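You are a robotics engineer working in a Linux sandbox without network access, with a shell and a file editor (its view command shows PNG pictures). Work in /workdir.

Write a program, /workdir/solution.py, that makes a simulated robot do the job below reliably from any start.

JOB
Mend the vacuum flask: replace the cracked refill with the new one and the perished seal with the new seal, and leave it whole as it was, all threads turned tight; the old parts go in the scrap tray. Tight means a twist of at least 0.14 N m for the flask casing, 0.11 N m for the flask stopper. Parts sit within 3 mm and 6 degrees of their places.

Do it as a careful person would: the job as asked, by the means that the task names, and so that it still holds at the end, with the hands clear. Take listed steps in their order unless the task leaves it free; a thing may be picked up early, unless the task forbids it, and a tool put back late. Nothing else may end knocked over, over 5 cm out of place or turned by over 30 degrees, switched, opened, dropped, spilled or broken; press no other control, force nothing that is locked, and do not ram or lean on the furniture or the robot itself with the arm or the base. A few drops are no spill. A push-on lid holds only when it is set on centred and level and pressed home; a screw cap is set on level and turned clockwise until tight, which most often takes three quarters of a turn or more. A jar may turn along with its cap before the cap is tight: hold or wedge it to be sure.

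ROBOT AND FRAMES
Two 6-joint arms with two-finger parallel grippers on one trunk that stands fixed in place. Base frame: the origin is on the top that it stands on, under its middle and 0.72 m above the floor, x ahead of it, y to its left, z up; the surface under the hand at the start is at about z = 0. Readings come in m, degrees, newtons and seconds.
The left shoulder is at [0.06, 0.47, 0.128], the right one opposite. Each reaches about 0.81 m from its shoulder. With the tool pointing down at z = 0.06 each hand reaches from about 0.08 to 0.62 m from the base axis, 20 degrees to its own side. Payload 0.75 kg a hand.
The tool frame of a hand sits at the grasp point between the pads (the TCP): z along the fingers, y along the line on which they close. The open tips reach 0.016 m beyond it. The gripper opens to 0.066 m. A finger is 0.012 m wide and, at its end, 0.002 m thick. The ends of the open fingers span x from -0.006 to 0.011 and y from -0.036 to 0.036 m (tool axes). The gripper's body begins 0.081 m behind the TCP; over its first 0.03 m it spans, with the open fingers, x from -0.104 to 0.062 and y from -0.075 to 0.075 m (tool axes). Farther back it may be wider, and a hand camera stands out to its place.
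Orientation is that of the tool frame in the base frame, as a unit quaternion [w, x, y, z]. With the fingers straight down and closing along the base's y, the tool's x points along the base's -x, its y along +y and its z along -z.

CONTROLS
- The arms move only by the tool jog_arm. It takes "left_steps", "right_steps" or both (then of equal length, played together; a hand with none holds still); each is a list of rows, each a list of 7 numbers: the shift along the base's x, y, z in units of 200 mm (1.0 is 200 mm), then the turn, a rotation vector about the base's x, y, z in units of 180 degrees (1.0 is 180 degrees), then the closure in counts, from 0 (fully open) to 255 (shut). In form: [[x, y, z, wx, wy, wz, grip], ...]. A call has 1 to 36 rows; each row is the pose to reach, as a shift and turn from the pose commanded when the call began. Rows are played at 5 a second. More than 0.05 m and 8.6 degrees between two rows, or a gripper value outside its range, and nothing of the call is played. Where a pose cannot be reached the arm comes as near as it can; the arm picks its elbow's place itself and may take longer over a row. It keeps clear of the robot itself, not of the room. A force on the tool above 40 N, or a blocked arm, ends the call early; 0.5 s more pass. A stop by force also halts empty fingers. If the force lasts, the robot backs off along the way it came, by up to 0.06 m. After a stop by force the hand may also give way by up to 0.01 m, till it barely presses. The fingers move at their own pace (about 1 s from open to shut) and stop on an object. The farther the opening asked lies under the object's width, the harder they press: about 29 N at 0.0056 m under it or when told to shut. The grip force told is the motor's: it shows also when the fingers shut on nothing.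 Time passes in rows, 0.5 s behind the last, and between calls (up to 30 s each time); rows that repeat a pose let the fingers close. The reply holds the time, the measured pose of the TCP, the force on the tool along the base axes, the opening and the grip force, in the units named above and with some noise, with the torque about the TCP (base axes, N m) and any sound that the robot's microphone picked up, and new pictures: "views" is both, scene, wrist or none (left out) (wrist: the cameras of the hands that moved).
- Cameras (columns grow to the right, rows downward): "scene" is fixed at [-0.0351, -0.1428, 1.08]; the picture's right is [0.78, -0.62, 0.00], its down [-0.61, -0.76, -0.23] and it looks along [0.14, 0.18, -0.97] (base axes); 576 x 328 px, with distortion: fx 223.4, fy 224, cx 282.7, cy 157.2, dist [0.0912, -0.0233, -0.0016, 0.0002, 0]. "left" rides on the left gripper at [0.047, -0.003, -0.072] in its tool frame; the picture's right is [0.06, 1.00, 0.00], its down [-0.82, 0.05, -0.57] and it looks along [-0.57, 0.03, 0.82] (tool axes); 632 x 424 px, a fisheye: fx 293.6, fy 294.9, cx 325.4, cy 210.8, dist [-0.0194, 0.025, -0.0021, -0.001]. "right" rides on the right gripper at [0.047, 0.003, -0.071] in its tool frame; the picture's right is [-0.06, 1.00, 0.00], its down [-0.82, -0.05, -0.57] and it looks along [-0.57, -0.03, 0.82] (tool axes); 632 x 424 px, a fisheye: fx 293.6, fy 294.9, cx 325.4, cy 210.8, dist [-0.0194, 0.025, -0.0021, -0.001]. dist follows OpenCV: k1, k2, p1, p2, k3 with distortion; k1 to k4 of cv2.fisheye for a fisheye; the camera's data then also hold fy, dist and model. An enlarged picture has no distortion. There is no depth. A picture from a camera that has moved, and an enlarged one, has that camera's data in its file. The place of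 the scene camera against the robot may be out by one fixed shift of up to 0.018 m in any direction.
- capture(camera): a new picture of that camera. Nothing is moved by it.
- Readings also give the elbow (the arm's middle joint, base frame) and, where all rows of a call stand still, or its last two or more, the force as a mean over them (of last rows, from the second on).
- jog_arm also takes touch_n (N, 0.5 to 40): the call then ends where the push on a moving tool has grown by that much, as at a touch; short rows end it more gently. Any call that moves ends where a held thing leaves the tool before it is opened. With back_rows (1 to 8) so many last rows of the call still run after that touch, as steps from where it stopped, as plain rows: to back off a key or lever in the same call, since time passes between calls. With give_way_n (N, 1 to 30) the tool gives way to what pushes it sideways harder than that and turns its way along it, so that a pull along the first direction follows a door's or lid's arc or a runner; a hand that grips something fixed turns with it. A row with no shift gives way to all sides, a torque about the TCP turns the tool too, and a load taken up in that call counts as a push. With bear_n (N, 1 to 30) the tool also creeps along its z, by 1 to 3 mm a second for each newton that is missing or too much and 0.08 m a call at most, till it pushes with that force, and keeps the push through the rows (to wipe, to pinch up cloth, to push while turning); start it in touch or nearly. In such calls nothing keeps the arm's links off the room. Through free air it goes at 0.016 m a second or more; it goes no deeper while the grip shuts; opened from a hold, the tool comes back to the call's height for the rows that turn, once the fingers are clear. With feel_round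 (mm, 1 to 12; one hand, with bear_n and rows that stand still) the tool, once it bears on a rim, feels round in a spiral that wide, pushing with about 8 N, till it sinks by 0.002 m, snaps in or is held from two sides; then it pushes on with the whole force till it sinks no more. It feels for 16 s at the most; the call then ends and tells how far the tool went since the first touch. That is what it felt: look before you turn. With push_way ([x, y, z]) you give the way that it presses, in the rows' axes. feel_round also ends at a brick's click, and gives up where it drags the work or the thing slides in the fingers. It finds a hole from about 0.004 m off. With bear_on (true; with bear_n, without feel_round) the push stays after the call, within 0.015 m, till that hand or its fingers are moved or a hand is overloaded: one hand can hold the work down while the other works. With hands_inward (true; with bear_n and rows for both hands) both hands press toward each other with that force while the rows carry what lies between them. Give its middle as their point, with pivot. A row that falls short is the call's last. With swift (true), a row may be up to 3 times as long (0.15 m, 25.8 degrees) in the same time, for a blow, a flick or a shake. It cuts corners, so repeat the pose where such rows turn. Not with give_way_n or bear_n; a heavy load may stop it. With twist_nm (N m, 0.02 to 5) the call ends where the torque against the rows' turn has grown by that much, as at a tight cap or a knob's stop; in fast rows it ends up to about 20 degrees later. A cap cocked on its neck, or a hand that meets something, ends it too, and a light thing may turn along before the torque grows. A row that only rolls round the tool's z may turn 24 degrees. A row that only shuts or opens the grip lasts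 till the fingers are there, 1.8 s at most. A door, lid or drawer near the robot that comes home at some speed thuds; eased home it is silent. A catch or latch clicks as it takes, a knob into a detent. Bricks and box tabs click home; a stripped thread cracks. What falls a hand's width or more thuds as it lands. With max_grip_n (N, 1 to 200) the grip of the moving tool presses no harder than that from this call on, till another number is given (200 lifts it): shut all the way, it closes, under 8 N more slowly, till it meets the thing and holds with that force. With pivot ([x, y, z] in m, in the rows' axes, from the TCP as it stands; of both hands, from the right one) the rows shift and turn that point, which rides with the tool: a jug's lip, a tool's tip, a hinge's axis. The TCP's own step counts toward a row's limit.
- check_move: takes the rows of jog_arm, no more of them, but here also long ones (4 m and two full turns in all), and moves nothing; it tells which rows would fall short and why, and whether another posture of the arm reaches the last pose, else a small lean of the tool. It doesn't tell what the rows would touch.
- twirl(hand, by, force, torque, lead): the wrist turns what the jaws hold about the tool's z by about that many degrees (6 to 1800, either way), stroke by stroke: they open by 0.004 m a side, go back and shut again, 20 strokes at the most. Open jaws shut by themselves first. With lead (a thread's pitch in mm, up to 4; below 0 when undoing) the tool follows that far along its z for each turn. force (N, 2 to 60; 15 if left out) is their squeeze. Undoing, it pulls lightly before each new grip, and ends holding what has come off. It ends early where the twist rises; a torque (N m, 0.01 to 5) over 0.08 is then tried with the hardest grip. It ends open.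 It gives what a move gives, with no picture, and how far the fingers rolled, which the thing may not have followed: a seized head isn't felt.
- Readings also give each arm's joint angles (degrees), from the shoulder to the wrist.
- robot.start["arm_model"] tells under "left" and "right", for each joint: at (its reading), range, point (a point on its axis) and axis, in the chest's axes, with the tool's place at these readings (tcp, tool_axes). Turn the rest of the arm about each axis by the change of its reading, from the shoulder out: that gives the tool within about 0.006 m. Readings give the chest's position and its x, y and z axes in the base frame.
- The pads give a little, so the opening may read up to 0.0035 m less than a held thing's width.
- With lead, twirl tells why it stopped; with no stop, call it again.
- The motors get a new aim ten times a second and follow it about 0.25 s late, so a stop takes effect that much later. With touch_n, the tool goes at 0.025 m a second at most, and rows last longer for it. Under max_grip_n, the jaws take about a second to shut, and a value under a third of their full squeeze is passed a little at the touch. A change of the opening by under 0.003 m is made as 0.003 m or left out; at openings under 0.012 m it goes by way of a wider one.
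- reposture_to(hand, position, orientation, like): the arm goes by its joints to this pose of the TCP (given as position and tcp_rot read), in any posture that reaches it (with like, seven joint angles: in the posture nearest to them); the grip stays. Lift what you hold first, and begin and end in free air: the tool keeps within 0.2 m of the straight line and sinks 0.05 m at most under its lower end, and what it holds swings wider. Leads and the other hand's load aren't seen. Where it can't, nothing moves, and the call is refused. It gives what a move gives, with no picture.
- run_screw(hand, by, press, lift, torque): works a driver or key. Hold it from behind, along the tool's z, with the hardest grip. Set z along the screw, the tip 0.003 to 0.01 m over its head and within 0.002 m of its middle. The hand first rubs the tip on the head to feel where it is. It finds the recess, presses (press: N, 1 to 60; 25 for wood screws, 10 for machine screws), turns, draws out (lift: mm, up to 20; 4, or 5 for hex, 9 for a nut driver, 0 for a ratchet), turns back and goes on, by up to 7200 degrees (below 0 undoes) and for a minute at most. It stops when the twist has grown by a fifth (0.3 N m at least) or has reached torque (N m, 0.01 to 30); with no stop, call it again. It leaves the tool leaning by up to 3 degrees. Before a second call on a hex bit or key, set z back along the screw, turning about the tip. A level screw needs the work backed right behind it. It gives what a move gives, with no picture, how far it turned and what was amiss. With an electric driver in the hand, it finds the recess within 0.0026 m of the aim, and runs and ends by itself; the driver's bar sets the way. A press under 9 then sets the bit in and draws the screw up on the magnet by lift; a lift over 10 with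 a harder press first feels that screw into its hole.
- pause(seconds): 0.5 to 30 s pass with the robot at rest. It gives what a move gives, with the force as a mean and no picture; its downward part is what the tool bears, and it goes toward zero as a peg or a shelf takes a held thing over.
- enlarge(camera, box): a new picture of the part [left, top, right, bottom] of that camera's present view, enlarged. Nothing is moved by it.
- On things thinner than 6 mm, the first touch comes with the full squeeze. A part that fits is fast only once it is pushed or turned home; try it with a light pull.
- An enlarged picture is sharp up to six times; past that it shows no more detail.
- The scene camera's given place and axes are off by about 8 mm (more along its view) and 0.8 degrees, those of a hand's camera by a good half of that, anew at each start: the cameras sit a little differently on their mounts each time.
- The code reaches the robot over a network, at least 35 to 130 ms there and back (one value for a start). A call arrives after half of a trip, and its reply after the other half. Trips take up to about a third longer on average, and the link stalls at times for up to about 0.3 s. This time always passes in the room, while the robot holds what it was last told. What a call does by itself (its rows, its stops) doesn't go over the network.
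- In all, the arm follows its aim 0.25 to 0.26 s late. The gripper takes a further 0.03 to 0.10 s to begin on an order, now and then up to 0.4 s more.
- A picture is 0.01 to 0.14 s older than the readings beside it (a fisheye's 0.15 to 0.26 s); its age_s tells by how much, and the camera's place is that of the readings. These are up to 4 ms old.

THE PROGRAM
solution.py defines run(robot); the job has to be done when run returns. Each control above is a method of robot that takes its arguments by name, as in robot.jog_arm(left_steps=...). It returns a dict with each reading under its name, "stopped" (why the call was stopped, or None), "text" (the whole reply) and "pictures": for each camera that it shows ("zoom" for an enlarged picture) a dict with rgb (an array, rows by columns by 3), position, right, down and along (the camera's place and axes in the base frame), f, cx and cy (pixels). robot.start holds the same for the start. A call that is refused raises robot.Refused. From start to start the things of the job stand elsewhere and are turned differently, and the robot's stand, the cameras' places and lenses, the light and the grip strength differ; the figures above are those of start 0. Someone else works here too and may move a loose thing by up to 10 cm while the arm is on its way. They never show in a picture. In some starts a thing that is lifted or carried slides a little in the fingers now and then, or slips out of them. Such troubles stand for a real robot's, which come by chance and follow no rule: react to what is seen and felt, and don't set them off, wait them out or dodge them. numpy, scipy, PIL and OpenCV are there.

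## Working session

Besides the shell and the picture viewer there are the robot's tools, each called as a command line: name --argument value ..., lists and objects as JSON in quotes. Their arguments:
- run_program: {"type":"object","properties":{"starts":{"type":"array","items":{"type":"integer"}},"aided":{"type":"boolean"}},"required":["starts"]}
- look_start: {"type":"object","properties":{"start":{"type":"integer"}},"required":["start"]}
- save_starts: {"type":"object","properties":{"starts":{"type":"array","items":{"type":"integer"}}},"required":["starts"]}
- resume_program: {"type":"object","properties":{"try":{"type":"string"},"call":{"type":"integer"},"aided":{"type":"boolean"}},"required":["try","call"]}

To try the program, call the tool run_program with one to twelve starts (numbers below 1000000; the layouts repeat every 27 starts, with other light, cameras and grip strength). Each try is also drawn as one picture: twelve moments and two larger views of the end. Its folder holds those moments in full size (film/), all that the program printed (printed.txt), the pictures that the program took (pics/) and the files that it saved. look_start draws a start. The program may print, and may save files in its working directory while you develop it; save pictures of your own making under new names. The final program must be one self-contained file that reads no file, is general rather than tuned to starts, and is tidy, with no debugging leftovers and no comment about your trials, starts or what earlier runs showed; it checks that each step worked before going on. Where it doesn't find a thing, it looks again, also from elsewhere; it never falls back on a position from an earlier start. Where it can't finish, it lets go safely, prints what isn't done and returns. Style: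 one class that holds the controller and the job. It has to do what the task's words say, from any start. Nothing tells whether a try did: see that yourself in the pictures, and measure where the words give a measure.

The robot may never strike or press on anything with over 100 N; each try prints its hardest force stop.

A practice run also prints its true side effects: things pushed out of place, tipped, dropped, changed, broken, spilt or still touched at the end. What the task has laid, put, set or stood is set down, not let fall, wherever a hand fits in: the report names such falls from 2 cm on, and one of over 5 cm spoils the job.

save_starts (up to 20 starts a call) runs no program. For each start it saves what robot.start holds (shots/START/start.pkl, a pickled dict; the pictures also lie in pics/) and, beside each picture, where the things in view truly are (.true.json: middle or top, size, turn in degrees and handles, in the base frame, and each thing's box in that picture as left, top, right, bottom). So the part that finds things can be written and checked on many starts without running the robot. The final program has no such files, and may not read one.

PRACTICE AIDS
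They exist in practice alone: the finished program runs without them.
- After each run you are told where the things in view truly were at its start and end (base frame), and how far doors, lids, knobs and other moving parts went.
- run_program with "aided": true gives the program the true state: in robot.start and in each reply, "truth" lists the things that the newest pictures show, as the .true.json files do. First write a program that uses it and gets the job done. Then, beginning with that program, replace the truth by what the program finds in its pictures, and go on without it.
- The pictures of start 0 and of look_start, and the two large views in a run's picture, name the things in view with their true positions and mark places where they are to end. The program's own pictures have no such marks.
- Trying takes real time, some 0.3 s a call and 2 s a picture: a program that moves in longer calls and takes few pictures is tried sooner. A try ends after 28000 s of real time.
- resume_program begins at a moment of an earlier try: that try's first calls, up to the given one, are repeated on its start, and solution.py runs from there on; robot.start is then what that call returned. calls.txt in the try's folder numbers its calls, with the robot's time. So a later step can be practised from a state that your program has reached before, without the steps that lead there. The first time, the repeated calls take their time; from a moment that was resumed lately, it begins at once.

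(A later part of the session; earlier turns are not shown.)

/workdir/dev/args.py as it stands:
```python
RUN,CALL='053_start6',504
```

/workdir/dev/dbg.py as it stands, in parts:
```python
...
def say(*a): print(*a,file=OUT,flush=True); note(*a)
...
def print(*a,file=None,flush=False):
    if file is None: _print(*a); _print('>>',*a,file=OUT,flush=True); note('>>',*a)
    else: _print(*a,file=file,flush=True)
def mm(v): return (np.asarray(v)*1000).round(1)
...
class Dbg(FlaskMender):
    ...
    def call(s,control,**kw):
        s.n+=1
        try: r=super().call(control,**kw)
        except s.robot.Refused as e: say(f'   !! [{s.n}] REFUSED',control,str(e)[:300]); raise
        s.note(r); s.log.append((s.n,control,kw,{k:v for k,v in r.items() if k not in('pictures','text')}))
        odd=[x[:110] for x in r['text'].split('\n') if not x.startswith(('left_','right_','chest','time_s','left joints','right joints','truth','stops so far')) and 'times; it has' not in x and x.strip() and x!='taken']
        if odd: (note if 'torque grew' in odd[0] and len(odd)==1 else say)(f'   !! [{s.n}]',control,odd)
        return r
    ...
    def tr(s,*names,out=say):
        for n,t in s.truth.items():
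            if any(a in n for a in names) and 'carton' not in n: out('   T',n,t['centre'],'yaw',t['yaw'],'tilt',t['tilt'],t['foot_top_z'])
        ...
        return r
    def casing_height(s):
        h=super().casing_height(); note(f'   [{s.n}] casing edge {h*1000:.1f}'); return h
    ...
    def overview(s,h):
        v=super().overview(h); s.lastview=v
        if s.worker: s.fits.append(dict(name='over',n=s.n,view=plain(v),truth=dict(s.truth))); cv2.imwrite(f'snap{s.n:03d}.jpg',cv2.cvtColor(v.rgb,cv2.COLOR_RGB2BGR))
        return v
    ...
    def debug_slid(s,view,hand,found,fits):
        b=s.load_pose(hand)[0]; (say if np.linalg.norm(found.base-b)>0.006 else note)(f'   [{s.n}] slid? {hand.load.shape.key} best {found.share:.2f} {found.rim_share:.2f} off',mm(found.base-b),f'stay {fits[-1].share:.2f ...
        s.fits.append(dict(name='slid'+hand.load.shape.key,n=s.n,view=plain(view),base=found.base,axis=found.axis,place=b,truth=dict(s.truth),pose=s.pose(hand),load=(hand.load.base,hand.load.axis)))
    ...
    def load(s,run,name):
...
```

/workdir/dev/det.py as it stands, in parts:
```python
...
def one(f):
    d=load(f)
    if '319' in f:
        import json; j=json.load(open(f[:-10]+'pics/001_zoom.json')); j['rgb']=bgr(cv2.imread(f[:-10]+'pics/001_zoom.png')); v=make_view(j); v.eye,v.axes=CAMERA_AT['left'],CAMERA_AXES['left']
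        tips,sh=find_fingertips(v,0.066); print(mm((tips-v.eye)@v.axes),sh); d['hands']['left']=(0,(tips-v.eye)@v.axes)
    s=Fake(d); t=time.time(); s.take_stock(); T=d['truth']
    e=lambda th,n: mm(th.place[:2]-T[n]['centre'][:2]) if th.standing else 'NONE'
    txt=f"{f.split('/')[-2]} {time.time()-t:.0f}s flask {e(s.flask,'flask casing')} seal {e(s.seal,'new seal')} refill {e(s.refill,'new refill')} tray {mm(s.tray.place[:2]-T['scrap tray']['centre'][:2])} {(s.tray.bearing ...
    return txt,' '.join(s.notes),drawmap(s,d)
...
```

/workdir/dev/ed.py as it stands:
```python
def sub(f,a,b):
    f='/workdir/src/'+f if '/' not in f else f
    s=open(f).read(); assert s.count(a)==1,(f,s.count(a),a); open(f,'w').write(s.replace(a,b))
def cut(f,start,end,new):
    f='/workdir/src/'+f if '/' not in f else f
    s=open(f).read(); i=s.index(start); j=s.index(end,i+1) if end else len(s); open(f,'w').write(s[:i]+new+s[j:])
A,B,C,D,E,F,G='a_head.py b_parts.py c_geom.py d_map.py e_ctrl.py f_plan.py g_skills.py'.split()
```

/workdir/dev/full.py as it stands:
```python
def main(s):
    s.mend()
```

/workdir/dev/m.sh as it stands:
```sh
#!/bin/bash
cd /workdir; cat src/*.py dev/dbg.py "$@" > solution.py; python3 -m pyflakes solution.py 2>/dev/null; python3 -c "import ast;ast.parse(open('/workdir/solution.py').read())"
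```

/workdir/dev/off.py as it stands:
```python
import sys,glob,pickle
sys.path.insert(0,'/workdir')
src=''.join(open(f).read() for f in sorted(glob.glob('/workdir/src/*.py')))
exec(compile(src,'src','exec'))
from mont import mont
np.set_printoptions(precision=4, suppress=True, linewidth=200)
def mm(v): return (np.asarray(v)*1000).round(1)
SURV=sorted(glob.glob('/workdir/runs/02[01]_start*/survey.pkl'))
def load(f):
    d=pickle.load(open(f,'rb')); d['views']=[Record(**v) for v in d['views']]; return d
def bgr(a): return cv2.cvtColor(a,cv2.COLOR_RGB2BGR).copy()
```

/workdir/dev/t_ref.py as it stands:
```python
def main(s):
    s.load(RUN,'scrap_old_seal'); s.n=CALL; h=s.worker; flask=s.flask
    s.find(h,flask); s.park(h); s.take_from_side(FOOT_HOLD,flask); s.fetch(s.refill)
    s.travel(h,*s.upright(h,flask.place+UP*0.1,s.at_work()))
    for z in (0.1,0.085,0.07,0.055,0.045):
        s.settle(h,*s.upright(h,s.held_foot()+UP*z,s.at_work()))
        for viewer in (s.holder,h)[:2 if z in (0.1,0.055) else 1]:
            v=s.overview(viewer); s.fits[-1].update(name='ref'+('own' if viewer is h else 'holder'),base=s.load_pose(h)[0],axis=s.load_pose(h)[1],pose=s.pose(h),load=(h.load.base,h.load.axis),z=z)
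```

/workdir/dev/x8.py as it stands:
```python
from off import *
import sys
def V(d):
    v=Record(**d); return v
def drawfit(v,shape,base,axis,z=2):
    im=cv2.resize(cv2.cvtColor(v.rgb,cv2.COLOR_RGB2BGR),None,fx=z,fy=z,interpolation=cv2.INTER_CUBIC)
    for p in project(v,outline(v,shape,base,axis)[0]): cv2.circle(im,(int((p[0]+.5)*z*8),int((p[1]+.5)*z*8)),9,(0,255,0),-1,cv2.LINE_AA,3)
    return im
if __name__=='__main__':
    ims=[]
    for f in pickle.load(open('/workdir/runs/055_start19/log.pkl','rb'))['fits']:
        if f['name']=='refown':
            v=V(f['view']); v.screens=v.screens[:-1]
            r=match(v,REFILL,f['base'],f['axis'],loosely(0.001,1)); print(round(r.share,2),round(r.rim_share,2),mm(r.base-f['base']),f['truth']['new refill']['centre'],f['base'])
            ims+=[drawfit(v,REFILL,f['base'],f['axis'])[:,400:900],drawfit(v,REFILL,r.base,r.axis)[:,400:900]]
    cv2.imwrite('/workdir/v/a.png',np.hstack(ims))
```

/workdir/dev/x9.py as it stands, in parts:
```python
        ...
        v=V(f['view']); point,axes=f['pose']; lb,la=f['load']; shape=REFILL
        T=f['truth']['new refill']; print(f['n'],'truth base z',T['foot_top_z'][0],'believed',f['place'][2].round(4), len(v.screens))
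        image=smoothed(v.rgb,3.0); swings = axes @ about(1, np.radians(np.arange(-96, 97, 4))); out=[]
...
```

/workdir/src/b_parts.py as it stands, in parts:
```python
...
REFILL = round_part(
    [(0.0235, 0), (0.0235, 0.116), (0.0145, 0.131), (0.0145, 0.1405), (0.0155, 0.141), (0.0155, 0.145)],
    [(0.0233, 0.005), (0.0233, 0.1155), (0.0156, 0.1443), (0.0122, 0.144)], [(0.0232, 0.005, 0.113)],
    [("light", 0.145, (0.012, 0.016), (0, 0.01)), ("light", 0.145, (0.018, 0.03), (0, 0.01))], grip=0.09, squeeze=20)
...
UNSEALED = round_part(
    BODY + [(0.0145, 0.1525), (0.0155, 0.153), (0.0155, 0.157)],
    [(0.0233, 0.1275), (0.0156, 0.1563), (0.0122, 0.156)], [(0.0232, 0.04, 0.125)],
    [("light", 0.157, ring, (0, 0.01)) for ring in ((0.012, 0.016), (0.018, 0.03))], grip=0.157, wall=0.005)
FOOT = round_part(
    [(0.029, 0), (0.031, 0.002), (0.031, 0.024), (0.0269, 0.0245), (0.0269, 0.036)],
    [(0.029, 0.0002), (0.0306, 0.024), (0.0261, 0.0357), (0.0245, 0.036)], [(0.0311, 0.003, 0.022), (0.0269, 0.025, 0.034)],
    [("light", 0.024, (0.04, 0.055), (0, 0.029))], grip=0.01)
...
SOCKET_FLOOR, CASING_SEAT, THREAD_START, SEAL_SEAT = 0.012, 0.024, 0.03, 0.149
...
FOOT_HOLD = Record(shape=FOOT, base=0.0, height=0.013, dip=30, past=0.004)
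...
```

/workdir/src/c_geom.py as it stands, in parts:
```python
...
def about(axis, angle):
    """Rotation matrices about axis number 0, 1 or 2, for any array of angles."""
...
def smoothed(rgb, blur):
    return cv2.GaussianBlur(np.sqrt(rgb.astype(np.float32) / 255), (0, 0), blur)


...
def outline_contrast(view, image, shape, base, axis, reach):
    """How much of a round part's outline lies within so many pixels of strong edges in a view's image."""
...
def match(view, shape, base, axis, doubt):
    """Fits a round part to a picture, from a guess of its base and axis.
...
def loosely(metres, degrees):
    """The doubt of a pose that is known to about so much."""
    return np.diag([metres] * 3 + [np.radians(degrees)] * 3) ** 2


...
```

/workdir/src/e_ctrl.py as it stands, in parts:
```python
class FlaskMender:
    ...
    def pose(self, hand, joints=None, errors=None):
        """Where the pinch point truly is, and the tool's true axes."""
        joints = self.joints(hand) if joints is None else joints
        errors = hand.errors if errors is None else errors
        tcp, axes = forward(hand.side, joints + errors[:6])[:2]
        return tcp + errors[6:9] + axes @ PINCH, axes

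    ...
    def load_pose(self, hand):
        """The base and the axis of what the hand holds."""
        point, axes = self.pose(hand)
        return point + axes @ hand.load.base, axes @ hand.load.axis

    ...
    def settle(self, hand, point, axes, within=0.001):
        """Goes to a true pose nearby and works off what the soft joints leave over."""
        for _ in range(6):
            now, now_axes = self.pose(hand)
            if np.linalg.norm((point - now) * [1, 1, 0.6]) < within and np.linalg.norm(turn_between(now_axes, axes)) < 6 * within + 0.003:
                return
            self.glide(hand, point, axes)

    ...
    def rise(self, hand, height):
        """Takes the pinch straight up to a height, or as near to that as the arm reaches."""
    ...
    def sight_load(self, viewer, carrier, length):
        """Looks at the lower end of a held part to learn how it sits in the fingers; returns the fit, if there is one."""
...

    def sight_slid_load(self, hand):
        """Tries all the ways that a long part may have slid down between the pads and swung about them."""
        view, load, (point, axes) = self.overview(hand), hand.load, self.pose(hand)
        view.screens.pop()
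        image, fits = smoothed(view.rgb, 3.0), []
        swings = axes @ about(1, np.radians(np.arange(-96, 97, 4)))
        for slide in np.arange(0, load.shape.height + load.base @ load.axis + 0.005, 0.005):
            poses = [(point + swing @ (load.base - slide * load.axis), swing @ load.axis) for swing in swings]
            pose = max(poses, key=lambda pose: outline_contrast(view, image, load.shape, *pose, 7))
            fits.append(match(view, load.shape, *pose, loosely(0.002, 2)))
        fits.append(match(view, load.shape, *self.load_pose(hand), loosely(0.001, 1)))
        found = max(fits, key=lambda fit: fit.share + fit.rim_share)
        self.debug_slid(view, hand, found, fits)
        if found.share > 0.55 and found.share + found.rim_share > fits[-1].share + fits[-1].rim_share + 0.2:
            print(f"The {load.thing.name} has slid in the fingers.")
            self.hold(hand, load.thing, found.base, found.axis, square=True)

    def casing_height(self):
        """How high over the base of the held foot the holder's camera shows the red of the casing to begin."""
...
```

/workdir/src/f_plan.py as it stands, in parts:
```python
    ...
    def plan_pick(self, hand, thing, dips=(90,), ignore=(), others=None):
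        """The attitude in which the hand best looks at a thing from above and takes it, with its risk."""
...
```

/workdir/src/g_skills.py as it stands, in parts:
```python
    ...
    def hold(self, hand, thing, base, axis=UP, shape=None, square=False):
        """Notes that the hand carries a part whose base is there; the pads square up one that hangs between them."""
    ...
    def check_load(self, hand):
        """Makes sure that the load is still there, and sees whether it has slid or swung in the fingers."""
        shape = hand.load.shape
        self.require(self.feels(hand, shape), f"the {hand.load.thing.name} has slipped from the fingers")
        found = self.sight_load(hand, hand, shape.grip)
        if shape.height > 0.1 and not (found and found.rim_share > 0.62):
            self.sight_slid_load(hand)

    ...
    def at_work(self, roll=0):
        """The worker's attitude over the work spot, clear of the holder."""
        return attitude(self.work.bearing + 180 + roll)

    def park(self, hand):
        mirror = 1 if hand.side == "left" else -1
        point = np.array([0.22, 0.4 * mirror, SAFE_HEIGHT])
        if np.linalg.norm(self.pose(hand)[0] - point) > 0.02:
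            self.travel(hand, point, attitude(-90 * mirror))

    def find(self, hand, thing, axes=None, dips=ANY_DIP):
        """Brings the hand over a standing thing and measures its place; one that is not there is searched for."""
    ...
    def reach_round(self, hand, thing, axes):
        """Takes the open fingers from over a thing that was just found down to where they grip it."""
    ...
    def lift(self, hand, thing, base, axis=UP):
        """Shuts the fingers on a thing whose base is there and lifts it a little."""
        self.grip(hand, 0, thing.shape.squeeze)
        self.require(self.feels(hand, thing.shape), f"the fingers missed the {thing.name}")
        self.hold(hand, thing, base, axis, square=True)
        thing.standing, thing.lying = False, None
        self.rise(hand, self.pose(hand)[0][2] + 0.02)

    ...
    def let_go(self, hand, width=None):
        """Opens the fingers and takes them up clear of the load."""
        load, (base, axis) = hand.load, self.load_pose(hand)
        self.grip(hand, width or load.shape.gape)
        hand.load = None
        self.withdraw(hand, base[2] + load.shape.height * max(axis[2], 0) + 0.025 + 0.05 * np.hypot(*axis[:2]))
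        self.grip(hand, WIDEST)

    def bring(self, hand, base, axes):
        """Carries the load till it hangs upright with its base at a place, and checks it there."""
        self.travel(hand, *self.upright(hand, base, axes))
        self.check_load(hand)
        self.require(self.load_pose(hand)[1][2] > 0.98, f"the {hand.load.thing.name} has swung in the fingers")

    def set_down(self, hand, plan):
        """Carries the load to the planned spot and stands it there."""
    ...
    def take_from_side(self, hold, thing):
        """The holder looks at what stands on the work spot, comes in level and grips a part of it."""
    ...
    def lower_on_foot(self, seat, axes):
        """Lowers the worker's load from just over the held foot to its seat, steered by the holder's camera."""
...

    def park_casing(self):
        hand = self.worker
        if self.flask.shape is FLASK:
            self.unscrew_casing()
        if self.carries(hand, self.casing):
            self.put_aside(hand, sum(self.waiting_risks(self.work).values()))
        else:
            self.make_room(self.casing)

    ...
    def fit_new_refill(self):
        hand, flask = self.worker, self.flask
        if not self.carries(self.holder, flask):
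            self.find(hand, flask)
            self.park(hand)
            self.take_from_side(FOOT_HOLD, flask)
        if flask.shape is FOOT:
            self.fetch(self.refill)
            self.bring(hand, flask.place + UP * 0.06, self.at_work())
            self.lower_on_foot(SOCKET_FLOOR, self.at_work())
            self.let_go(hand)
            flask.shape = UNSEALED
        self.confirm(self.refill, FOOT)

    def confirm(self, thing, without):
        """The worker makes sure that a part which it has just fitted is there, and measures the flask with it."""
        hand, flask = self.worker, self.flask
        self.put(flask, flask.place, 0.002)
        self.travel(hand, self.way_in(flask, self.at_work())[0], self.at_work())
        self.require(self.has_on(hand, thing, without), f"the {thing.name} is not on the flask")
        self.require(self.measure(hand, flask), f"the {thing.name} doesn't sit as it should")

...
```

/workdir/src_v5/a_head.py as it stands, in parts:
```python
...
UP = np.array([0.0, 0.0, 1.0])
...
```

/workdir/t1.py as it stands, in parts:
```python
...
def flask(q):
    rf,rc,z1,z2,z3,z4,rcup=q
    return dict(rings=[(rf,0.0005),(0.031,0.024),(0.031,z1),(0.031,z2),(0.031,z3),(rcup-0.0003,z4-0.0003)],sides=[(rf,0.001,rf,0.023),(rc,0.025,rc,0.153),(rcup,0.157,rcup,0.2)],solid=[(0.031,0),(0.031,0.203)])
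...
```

View /workdir/v/a.png

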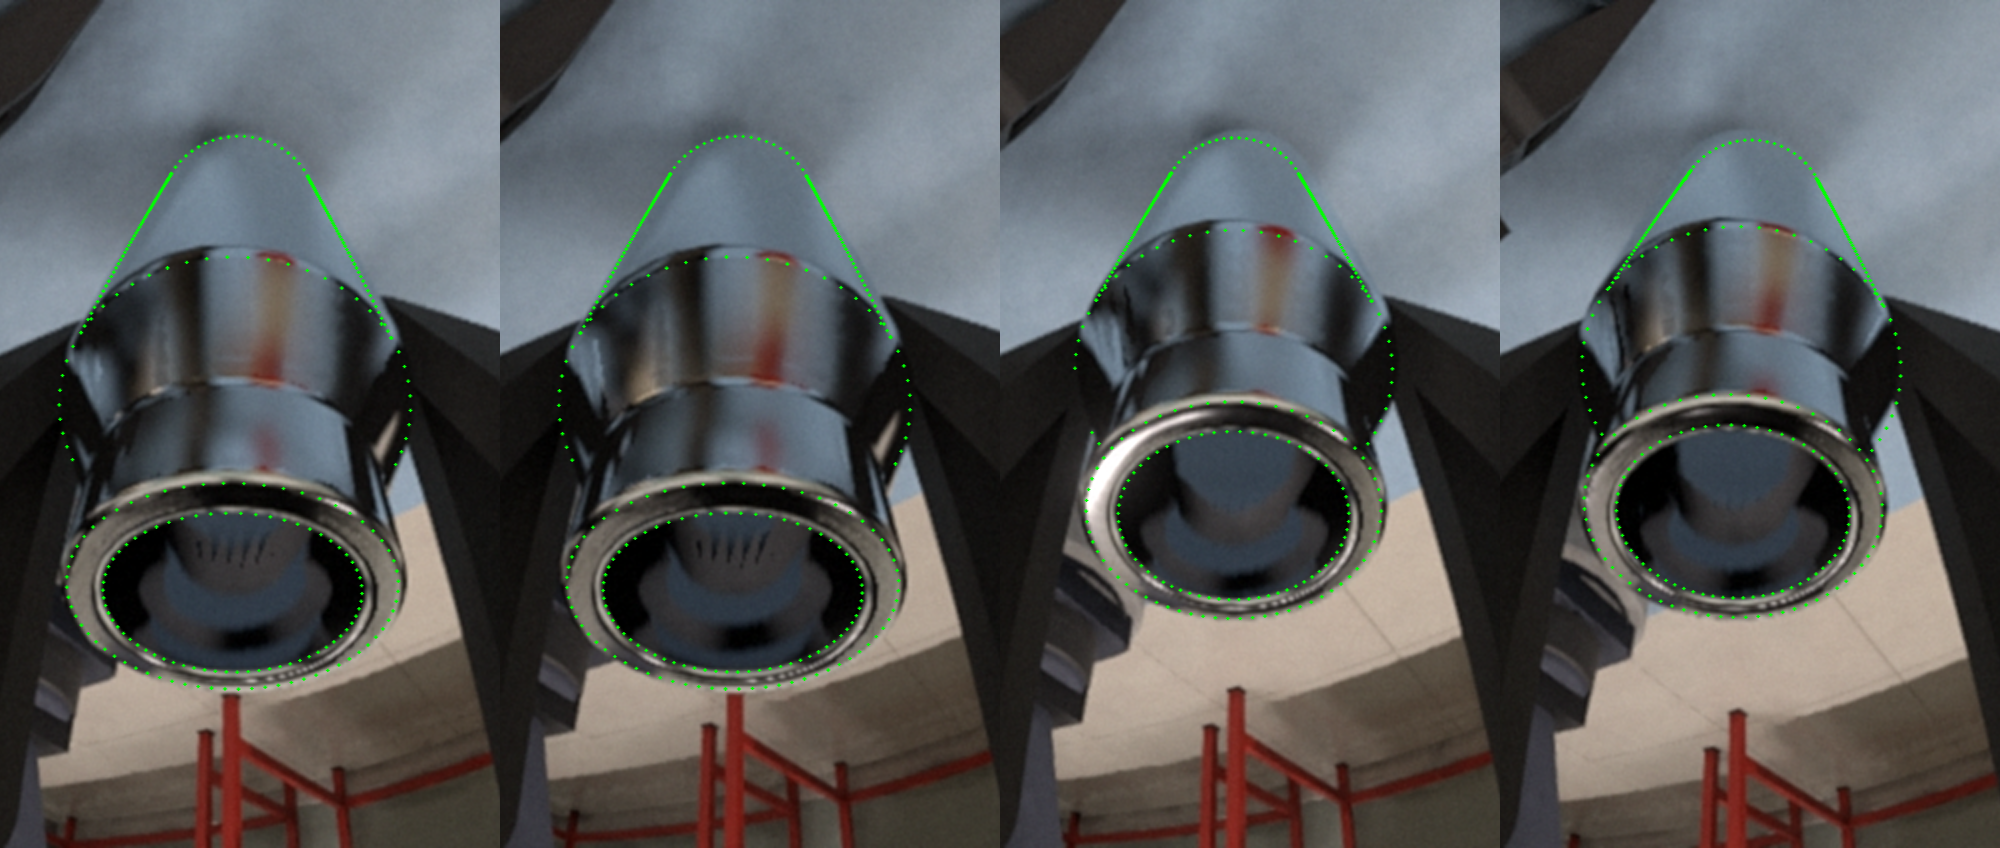

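```bash
cd /workdir/dev; grep -h "slid?" ../runs/05*/more.txt | cut -c1-120; python3 - <<'E'
from ed import *
cut(E,"    def sight_slid_load","    def casing_height",'''    def sight_slid_load(self, hand):
        """Tries all the ways that a long part may have slid down between the pads and swung about them."""
        view, load, (point, axes) = self.overview(hand), hand.load, self.pose(hand)
        view.screens.pop()
        image, swings = smoothed(view.rgb, 3.0), axes @ about(1, np.radians(np.r_[0, -96:97:4]))
        fits = [match(view, load.shape, *self.load_pose(hand), loosely(0.001, 1))]
        for slide in np.arange(0, load.shape.height + load.base @ load.axis + 0.005, 0.005):
            poses = [(point + swing @ (load.base - slide * load.axis), swing @ load.axis) for swing in swings]
            swung = max(poses[1:], key=lambda pose: outline_contrast(view, image, load.shape, *pose, 7))
            fits += [match(view, load.shape, *pose, loosely(0.002, 2)) for pose in (poses[0], swung)]
        merits = [fit.share + fit.rim_share for fit in fits]
        found = fits[np.argmax(merits)]
        self.debug_slid(view, hand, found, fits[::-1])
        if max(merits) > max(1.15, merits[0] + 0.2):
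            print(f"The {load.thing.name} has slid in the fingers.")
            self.hold(hand, load.thing, found.base, found.axis, square=True)

''')
sub(G,"found = self.sight_load(hand, hand, shape.grip)","found = self.sight_load(hand, hand, shape.height if shape is REFILL else shape.grip)")
E
cat > t_slide.py <<'E'
def main(s):
    s.load('053_start19','park_casing'); s.n=314; h=s.worker
    for t,ds in ((s.refill,(0.0,0.008,0.016,0.024)),(s.casing,(0.0,0.018))):
        for d in ds:
            s.find(h,t); plan=s.plan_pick(h,t); s.reach_round(h,t,plan.axes); s.rise(h,s.pose(h)[0][2]+d); s.settle(h,t.place+UP*(t.shape.grip+d),plan.axes)
            spot=t.place.copy(); s.lift(h,t,t.place+UP*d); s.check_load(h); s.call('capture',camera='scene')
            n='flask casing' if t is s.casing else 'new refill'; T=s.truth[n]
            say(f'[{s.n}] {t.name} slid {d*1000:.0f}: base err',mm(s.load_pose(h)[0]-[*T['centre'][:2],T['foot_top_z'][0]]))
            s.set_down(h,Record(spot=spot,axes=plan.axes))
E
cd ..; dev/m.sh dev/t_slide.py
```

```text
   [379] slid? CASING best 0.85 0.91 off [  0.6  -0.5 -15.9] stay 0.56 0.21
   [426] slid? CASING best 0.91 0.94 off [  0.6  -0.8 -31.9] stay 0.64 0.42
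   [471] slid? CASING best 0.91 0.92 off [ -0.1   0.  -53.1] stay 0.58 0.40
   [510] slid? REFILL best 0.64 0.74 off [ 1.6 -1.9 -0.6] stay 0.64 0.74
   [516] slid? REFILL best 0.59 0.74 off [ 0.7  0.9 -1. ] stay 0.61 0.69
   [559] slid? REFILL best 0.58 0.61 off [-6.3  3.3 -9.4] stay 0.28 0.21
   [565] slid? REFILL best 0.72 0.69 off [ 2.3 -4.6  0.5] stay 0.71 0.68
   [605] slid? REFILL best 0.51 0.44 off [120.1   2.9   5.5] stay 0.44 0.25
   [611] slid? REFILL best 0.52 0.48 off [115.6  -2.4  12.2] stay 0.45 0.25
```

resume_program --try "053_start19" --call 314 --aided true

```text
start 19: the program ran to its end; ended at 672 s after 255 calls; force stops 0; side effects: vac foot is still touched; picture: runs/056_start19/film.png
truly, at the start (base frame, m): flask foot middle [0.118, -0.031, 0.018], turned -107.0 degrees; new refill middle [0.212, -0.064, 0.073], turned 64.0 degrees; new seal middle [0.059, -0.116, 0.006], turned -112.0 degrees; flask casing middle [0.118, -0.031, 0.103], turned -107.0 degrees; flask cup middle [0.118, -0.031, 0.179], turned -107.0 degrees; scrap tray top [0.076, 0.212, 0.004], turned -87.0 degrees; leaflet middle [0.435, 0.118, 0.133], turned -80.0 degrees; scrap tray middle [0.076, 0.212, 0.015], turned -87.0 degrees; carton of flask cups middle [0.54, -0.5, 0.045], turned -85.0 degrees; mug middle [0.55, -0.27, 0.048], turned 110.0 degrees
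truly, at the end (base frame, m): flask foot middle [0.209, -0.191, 0.018], turned -139.0 degrees; new refill middle [0.099, -0.184, 0.073], turned 36.0 degrees; new seal middle [0.059, -0.116, 0.006], turned -112.0 degrees; flask casing middle [0.212, -0.31, 0.079], turned 178.0 degrees; flask cup middle [0.212, -0.31, 0.155], turned 178.0 degrees; cracked refill middle [0.209, -0.191, 0.084], turned -139.0 degrees; perished seal middle [0.209, -0.191, 0.155], turned -139.0 degrees; scrap tray top [0.076, 0.212, 0.004], turned -87.0 degrees; mug middle [0.55, -0.27, 0.048], turned 110.0 degrees; leaflet middle [0.435, 0.118, 0.133], turned -80.0 degrees; scrap tray middle [0.076, 0.212, 0.015], turned -87.0 degrees; carton of flask cups middle [0.54, -0.5, 0.045], turned -85.0 degrees
The new refill has slid in the fingers.
The new refill has slid in the fingers.
The casing has slid in the fingers.
```

```bash
cd /workdir; cut -c1-150 runs/056_start19/out.txt; grep "REFILL" runs/056_start19/more.txt | grep "load\|slid" | cut -c1-120
```

```text
[335] new refill slid 0: base err [ 5.6  3.9 -0.4]
   [338] load r sees REFILL 0.67 0.71 off [-1.2 -1.  -0.3] tilt [0.6 0.8] was [0.2 0.1]
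   [376] load r sees REFILL 0.71 0.74 off [-2.9 -1.3 -8.1] tilt [1.3 1. ] was [-0.2  0.2]
[377] new refill slid 8: base err [6.4 6.6 0.3]
   [380] load r sees REFILL 0.59 0.67 off [-2.4  4.7 -0.5] tilt [ 1.2 -1.7] was [ 0.2 -0.2]
   [380] load r sees REFILL 0.47 0.51 off [-13.9  16.5  -1. ] tilt [ 5.2 -5.9] was [ 0.2 -0.2]
   [417] load r sees REFILL 0.30 0.22 off [-2.1  6.7  0.8] tilt [ 0.7 -1.1] was [-0.1  0. ]
   [417] load r sees REFILL 0.42 0.48 off [-12.5  16.8 -11.9] tilt [ 6.3 -8.2] was [-0.1  0. ]
   [419] slid? REFILL best 0.51 0.54 off [-10.8  14.  -18.6] stay 0.35 0.26
[420] new refill slid 16: base err [ 7.   5.3 14.9]
   [423] load r sees REFILL 0.33 0.23 off [-2.3  9.3 -1. ] tilt [ 0.8 -3.7] was [-0.2 -1.3]
   [423] load r sees REFILL 0.47 0.53 off [-12.   18.  -14.5] tilt [ 5.1 -8.7] was [-0.2 -1.3]
   [425] slid? REFILL best 0.57 0.65 off [ -2.4   6.  -16.9] stay 0.36 0.26
>> The new refill has slid in the fingers.
   [441] fit r REFILL 0.27 off [-4.4  3.   2.4] tilt [ 0.  -0.4]
   [459] load r sees REFILL 0.21 0.17 off [-9.2  6.1  0.8] tilt [ 3.3 -0.8] was [0.2 0.4]
   [459] load r sees REFILL 0.33 0.38 off [-14.    9.6 -18. ] tilt [ 7.6 -4.5] was [0.2 0.4]
   [461] slid? REFILL best 0.61 0.68 off [ -4.6   2.6 -24.6] stay 0.29 0.22
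>> The new refill has slid in the fingers.
[462] new refill slid 24: base err [ 0.7  9.8 -0.8]
   [465] load r sees REFILL 0.45 0.51 off [-7.1  5.3 -1.3] tilt [ 2.8 -2.1] was [ 0.3 -0.4]
   [465] load r sees REFILL 0.46 0.52 off [-7.2  5.6 -0.8] tilt [ 2.8 -2.1] was [ 0.3 -0.4]
[504] casing slid 0: base err [9.3 6.  0.6]
   [546] load r sees CASING 0.71 0.35 off [ 0.7 -0.5  7. ] tilt [-0.4  0.2] was [-0.1 -0. ]
   [548] slid? CASING best 0.85 0.90 off [  0.9  -0.6 -24.4] stay 0.64 0.39
>> The casing has slid in the fingers.
[549] casing slid 18: base err [ 8.7  6.2 -1. ]
|  | calls 569 t 671.8
   [334] load r sees REFILL 0.71 0.76 off [-1.4 -1.  -0.4] tilt [1.1 0.9] was [0.3 0.6]
   [338] load r sees REFILL 0.67 0.71 off [-1.2 -1.  -0.3] tilt [0.6 0.8] was [0.2 0.1]
   [376] load r sees REFILL 0.71 0.74 off [-2.9 -1.3 -8.1] tilt [1.3 1. ] was [-0.2  0.2]
   [380] load r sees REFILL 0.59 0.67 off [-2.4  4.7 -0.5] tilt [ 1.2 -1.7] was [ 0.2 -0.2]
   [380] load r sees REFILL 0.47 0.51 off [-13.9  16.5  -1. ] tilt [ 5.2 -5.9] was [ 0.2 -0.2]
   [382] slid? REFILL best 0.68 0.66 off [-2.2 -1.8 -0.2] stay 0.68 0.66
   [417] load r sees REFILL 0.30 0.22 off [-2.1  6.7  0.8] tilt [ 0.7 -1.1] was [-0.1  0. ]
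   [417] load r sees REFILL 0.42 0.48 off [-12.5  16.8 -11.9] tilt [ 6.3 -8.2] was [-0.1  0. ]
   [419] slid? REFILL best 0.51 0.54 off [-10.8  14.  -18.6] stay 0.35 0.26
   [423] load r sees REFILL 0.33 0.23 off [-2.3  9.3 -1. ] tilt [ 0.8 -3.7] was [-0.2 -1.3]
   [423] load r sees REFILL 0.47 0.53 off [-12.   18.  -14.5] tilt [ 5.1 -8.7] was [-0.2 -1.3]
   [425] slid? REFILL best 0.57 0.65 off [ -2.4   6.  -16.9] stay 0.36 0.26
   [459] load r sees REFILL 0.21 0.17 off [-9.2  6.1  0.8] tilt [ 3.3 -0.8] was [0.2 0.4]
   [459] load r sees REFILL 0.33 0.38 off [-14.    9.6 -18. ] tilt [ 7.6 -4.5] was [0.2 0.4]
   [461] slid? REFILL best 0.61 0.68 off [ -4.6   2.6 -24.6] stay 0.29 0.22
   [465] load r sees REFILL 0.45 0.51 off [-7.1  5.3 -1.3] tilt [ 2.8 -2.1] was [ 0.3 -0.4]
   [465] load r sees REFILL 0.46 0.52 off [-7.2  5.6 -0.8] tilt [ 2.8 -2.1] was [ 0.3 -0.4]
   [467] slid? REFILL best 0.58 0.63 off [-0.1 -0.7  0.1] stay 0.58 0.63
```

```bash
cd /workdir/dev; cat > x9.py <<'E'
from x8 import *
import time
for f in pickle.load(open('/workdir/runs/'+sys.argv[1]+'/log.pkl','rb'))['fits']:
    if f['name']=='refholder':
        v=V(f['view']); out=[]; t=time.time()
        for d in np.arange(-0.03,0.0301,0.005):
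            r=match(v,REFILL,f['base']+d*UP,f['axis'],loosely(0.002,2)); out.append('%3.0f:%.2f/%.2f'%(1000*(r.base[2]-f['base'][2]),r.share,r.rim_share))
        print(f['z'],' '.join(out),round(time.time()-t,1))
E
python3 x9.py 055_start19
```

```text
0.1 -26:0.37/0.30 -19:0.62/0.63 -14:0.74/0.75 -14:0.85/0.91 -13:0.85/0.91   1:0.00/0.00   2:0.00/0.00   9:0.00/0.00  10:0.00/0.00  15:0.00/0.00  20:0.00/0.00  25:0.00/0.00  30:0.00/0.00 0.3
0.085 -32:0.40/0.47 -27:0.36/0.40 -26:0.36/0.30 -11:0.35/0.47  -7:0.46/0.77   1:0.69/0.90   2:0.69/0.90   7:0.53/0.41  10:0.42/0.40  15:0.54/0.67  20:0.00/0.00  25:0.00/0.00  30:0.00/0.00 0.5
0.07 -33:0.43/0.00 -22:0.29/0.23 -19:0.33/0.23 -17:0.36/0.40  -6:0.56/0.57  -1:0.71/0.83   2:0.69/0.83   1:0.67/0.80   2:0.69/0.83  14:0.25/0.20  31:0.41/0.47  27:0.00/0.00  32:0.00/0.00 0.6
0.055 -28:0.53/0.00 -23:0.52/0.00 -19:0.52/0.62 -19:0.47/0.00  -5:0.50/0.53  -5:0.55/0.53   1:0.64/0.77   1:0.64/0.77   1:0.64/0.73  10:0.48/0.30  16:0.41/0.33  28:0.35/0.27  29:0.35/0.30 0.7
0.045 -29:0.64/0.00 -23:0.62/0.00 -19:0.60/0.00 -15:0.59/0.00  -6:0.60/0.57  -6:0.58/0.55   0:0.71/0.77   1:0.69/0.73   1:0.70/0.77  12:0.46/0.30  20:0.32/0.33  27:0.41/0.33  30:0.31/0.21 0.7
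```

```bash
cd /workdir/dev; python3 - <<'E'
from ed import *
sub(G,"self.bring(hand, flask.place + UP * 0.06, self.at_work())","self.bring(hand, flask.place + UP * 0.075, self.at_work())")
E
cat > t_slide2.py <<'E'
def main(s):
    s.load(RUN,'scrap_old_seal'); s.n=CALL; h=s.worker; flask=s.flask; t=s.refill
    s.find(h,flask); s.park(h); s.take_from_side(FOOT_HOLD,flask)
    for d in (0.012,0.017,0.023):
        s.find(h,t); plan=s.plan_pick(h,t); s.reach_round(h,t,plan.axes); s.rise(h,s.pose(h)[0][2]+d); s.settle(h,t.place+UP*(t.shape.grip+d),plan.axes)
        spot=t.place.copy(); s.lift(h,t,t.place+UP*d); s.bring(h,flask.place+UP*0.075,s.at_work()); s.call('capture',camera='scene')
        T=s.truth['new refill']; say(f'[{s.n}] slid {d*1000:.0f}: base err',mm(s.load_pose(h)[0]-[*T['centre'][:2],T['foot_top_z'][0]]))
        if d<0.02: s.set_down(h,Record(spot=spot,axes=plan.axes))
    s.lower_on_foot(SOCKET_FLOOR,s.at_work()); s.let_go(h); flask.shape=UNSEALED; s.confirm(s.refill,FOOT); s.tr('new refill','foot')
E
cd ..; echo "RUN,CALL='053_start19',490" > dev/args.py; dev/m.sh dev/t_slide2.py dev/args.py
```

```text
(no output)
```

resume_program --try "053_start19" --call 490 --aided true

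```text
start 19: the program ran to its end; ended at 792 s after 164 calls; force stops 0; side effects: vac foot is still touched; picture: runs/057_start19/film.png
truly, at the start (base frame, m): flask foot middle [0.118, -0.031, 0.018], turned -107.0 degrees; new refill middle [0.212, -0.064, 0.073], turned 64.0 degrees; new seal middle [0.059, -0.116, 0.006], turned -112.0 degrees; flask casing middle [0.118, -0.031, 0.103], turned -107.0 degrees; flask cup middle [0.118, -0.031, 0.179], turned -107.0 degrees; scrap tray top [0.076, 0.212, 0.004], turned -87.0 degrees; leaflet middle [0.435, 0.118, 0.133], turned -80.0 degrees; scrap tray middle [0.076, 0.212, 0.015], turned -87.0 degrees; carton of flask cups middle [0.54, -0.5, 0.045], turned -85.0 degrees; mug middle [0.55, -0.27, 0.048], turned 110.0 degrees
truly, at the end (base frame, m): flask foot middle [0.21, -0.196, 0.018], turned -138.0 degrees; new refill middle [0.21, -0.196, 0.085], turned 42.0 degrees; new seal middle [0.059, -0.116, 0.006], turned -112.0 degrees; flask casing middle [0.211, -0.311, 0.079], turned 177.0 degrees; flask cup middle [0.211, -0.311, 0.155], turned 177.0 degrees; cracked refill middle [0.093, 0.196, 0.028], turned 96.0 degrees; perished seal middle [0.084, 0.255, 0.01], turned 29.0 degrees; scrap tray top [0.081, 0.213, 0.004], turned -87.0 degrees; mug middle [0.55, -0.27, 0.048], turned 110.0 degrees; leaflet middle [0.435, 0.118, 0.133], turned -80.0 degrees; scrap tray middle [0.081, 0.213, 0.015], turned -87.0 degrees
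```

```bash
cd /workdir; cut -c1-150 runs/057_start19/out.txt
```

```text
   [535] load r sees REFILL 0.58 0.37 off [-0.7  2.  -4. ] tilt [ 0.6 -2.6] was [ 0.1 -1.3]
   [535] load r sees REFILL 0.80 0.85 off [ -0.5   0.4 -12.2] tilt [ 0.5 -1.1] was [ 0.1 -1.3]
[536] slid 12: base err [7.9 7.7 0.6]
   [578] load r sees REFILL 0.54 0.38 off [-0.1  2.7 -3.9] tilt [ 0.5 -3.6] was [ 0.3 -1.4]
   [578] load r sees REFILL 0.76 0.85 off [  0.1   0.6 -16.9] tilt [ 0.3 -1.3] was [ 0.3 -1.4]
[579] slid 17: base err [7.7 8.9 2.1]
   [620] load r sees REFILL 0.50 0.31 off [-1.5  1.2  1.1] tilt [ 1.2 -1.7] was [ 0.1 -1. ]
   [620] load r sees REFILL 0.68 0.55 off [ -2.4   3.  -16.9] tilt [ 1.5 -2.6] was [ 0.1 -1. ]
   [622] slid? REFILL best 0.76 0.74 off [-2.4 -2.4 -5.3] stay 0.77 0.69
[623] slid 23: base err [ 7.8 10.8  6.8]
   [627] load l sees REFILL 0.92 0.93 off [-2.6 -2.7 -6.2] tilt [1.4 1.8] was [-0.1  0.5]
   [652] stage new refill [0.87 0.32]
   T flask foot [0.21, -0.196, 0.018] yaw -138.0 tilt 0 [0.0, 0.036]
   T new refill [0.21, -0.196, 0.085] yaw 42.0 tilt 0 [0.012, 0.157]
|  | calls 654 t 791.4
```

```bash
cd /workdir; rm -rf src_v6; cp -r src src_v6; dev/m.sh dev/full.py
```

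```text
(no output)
```

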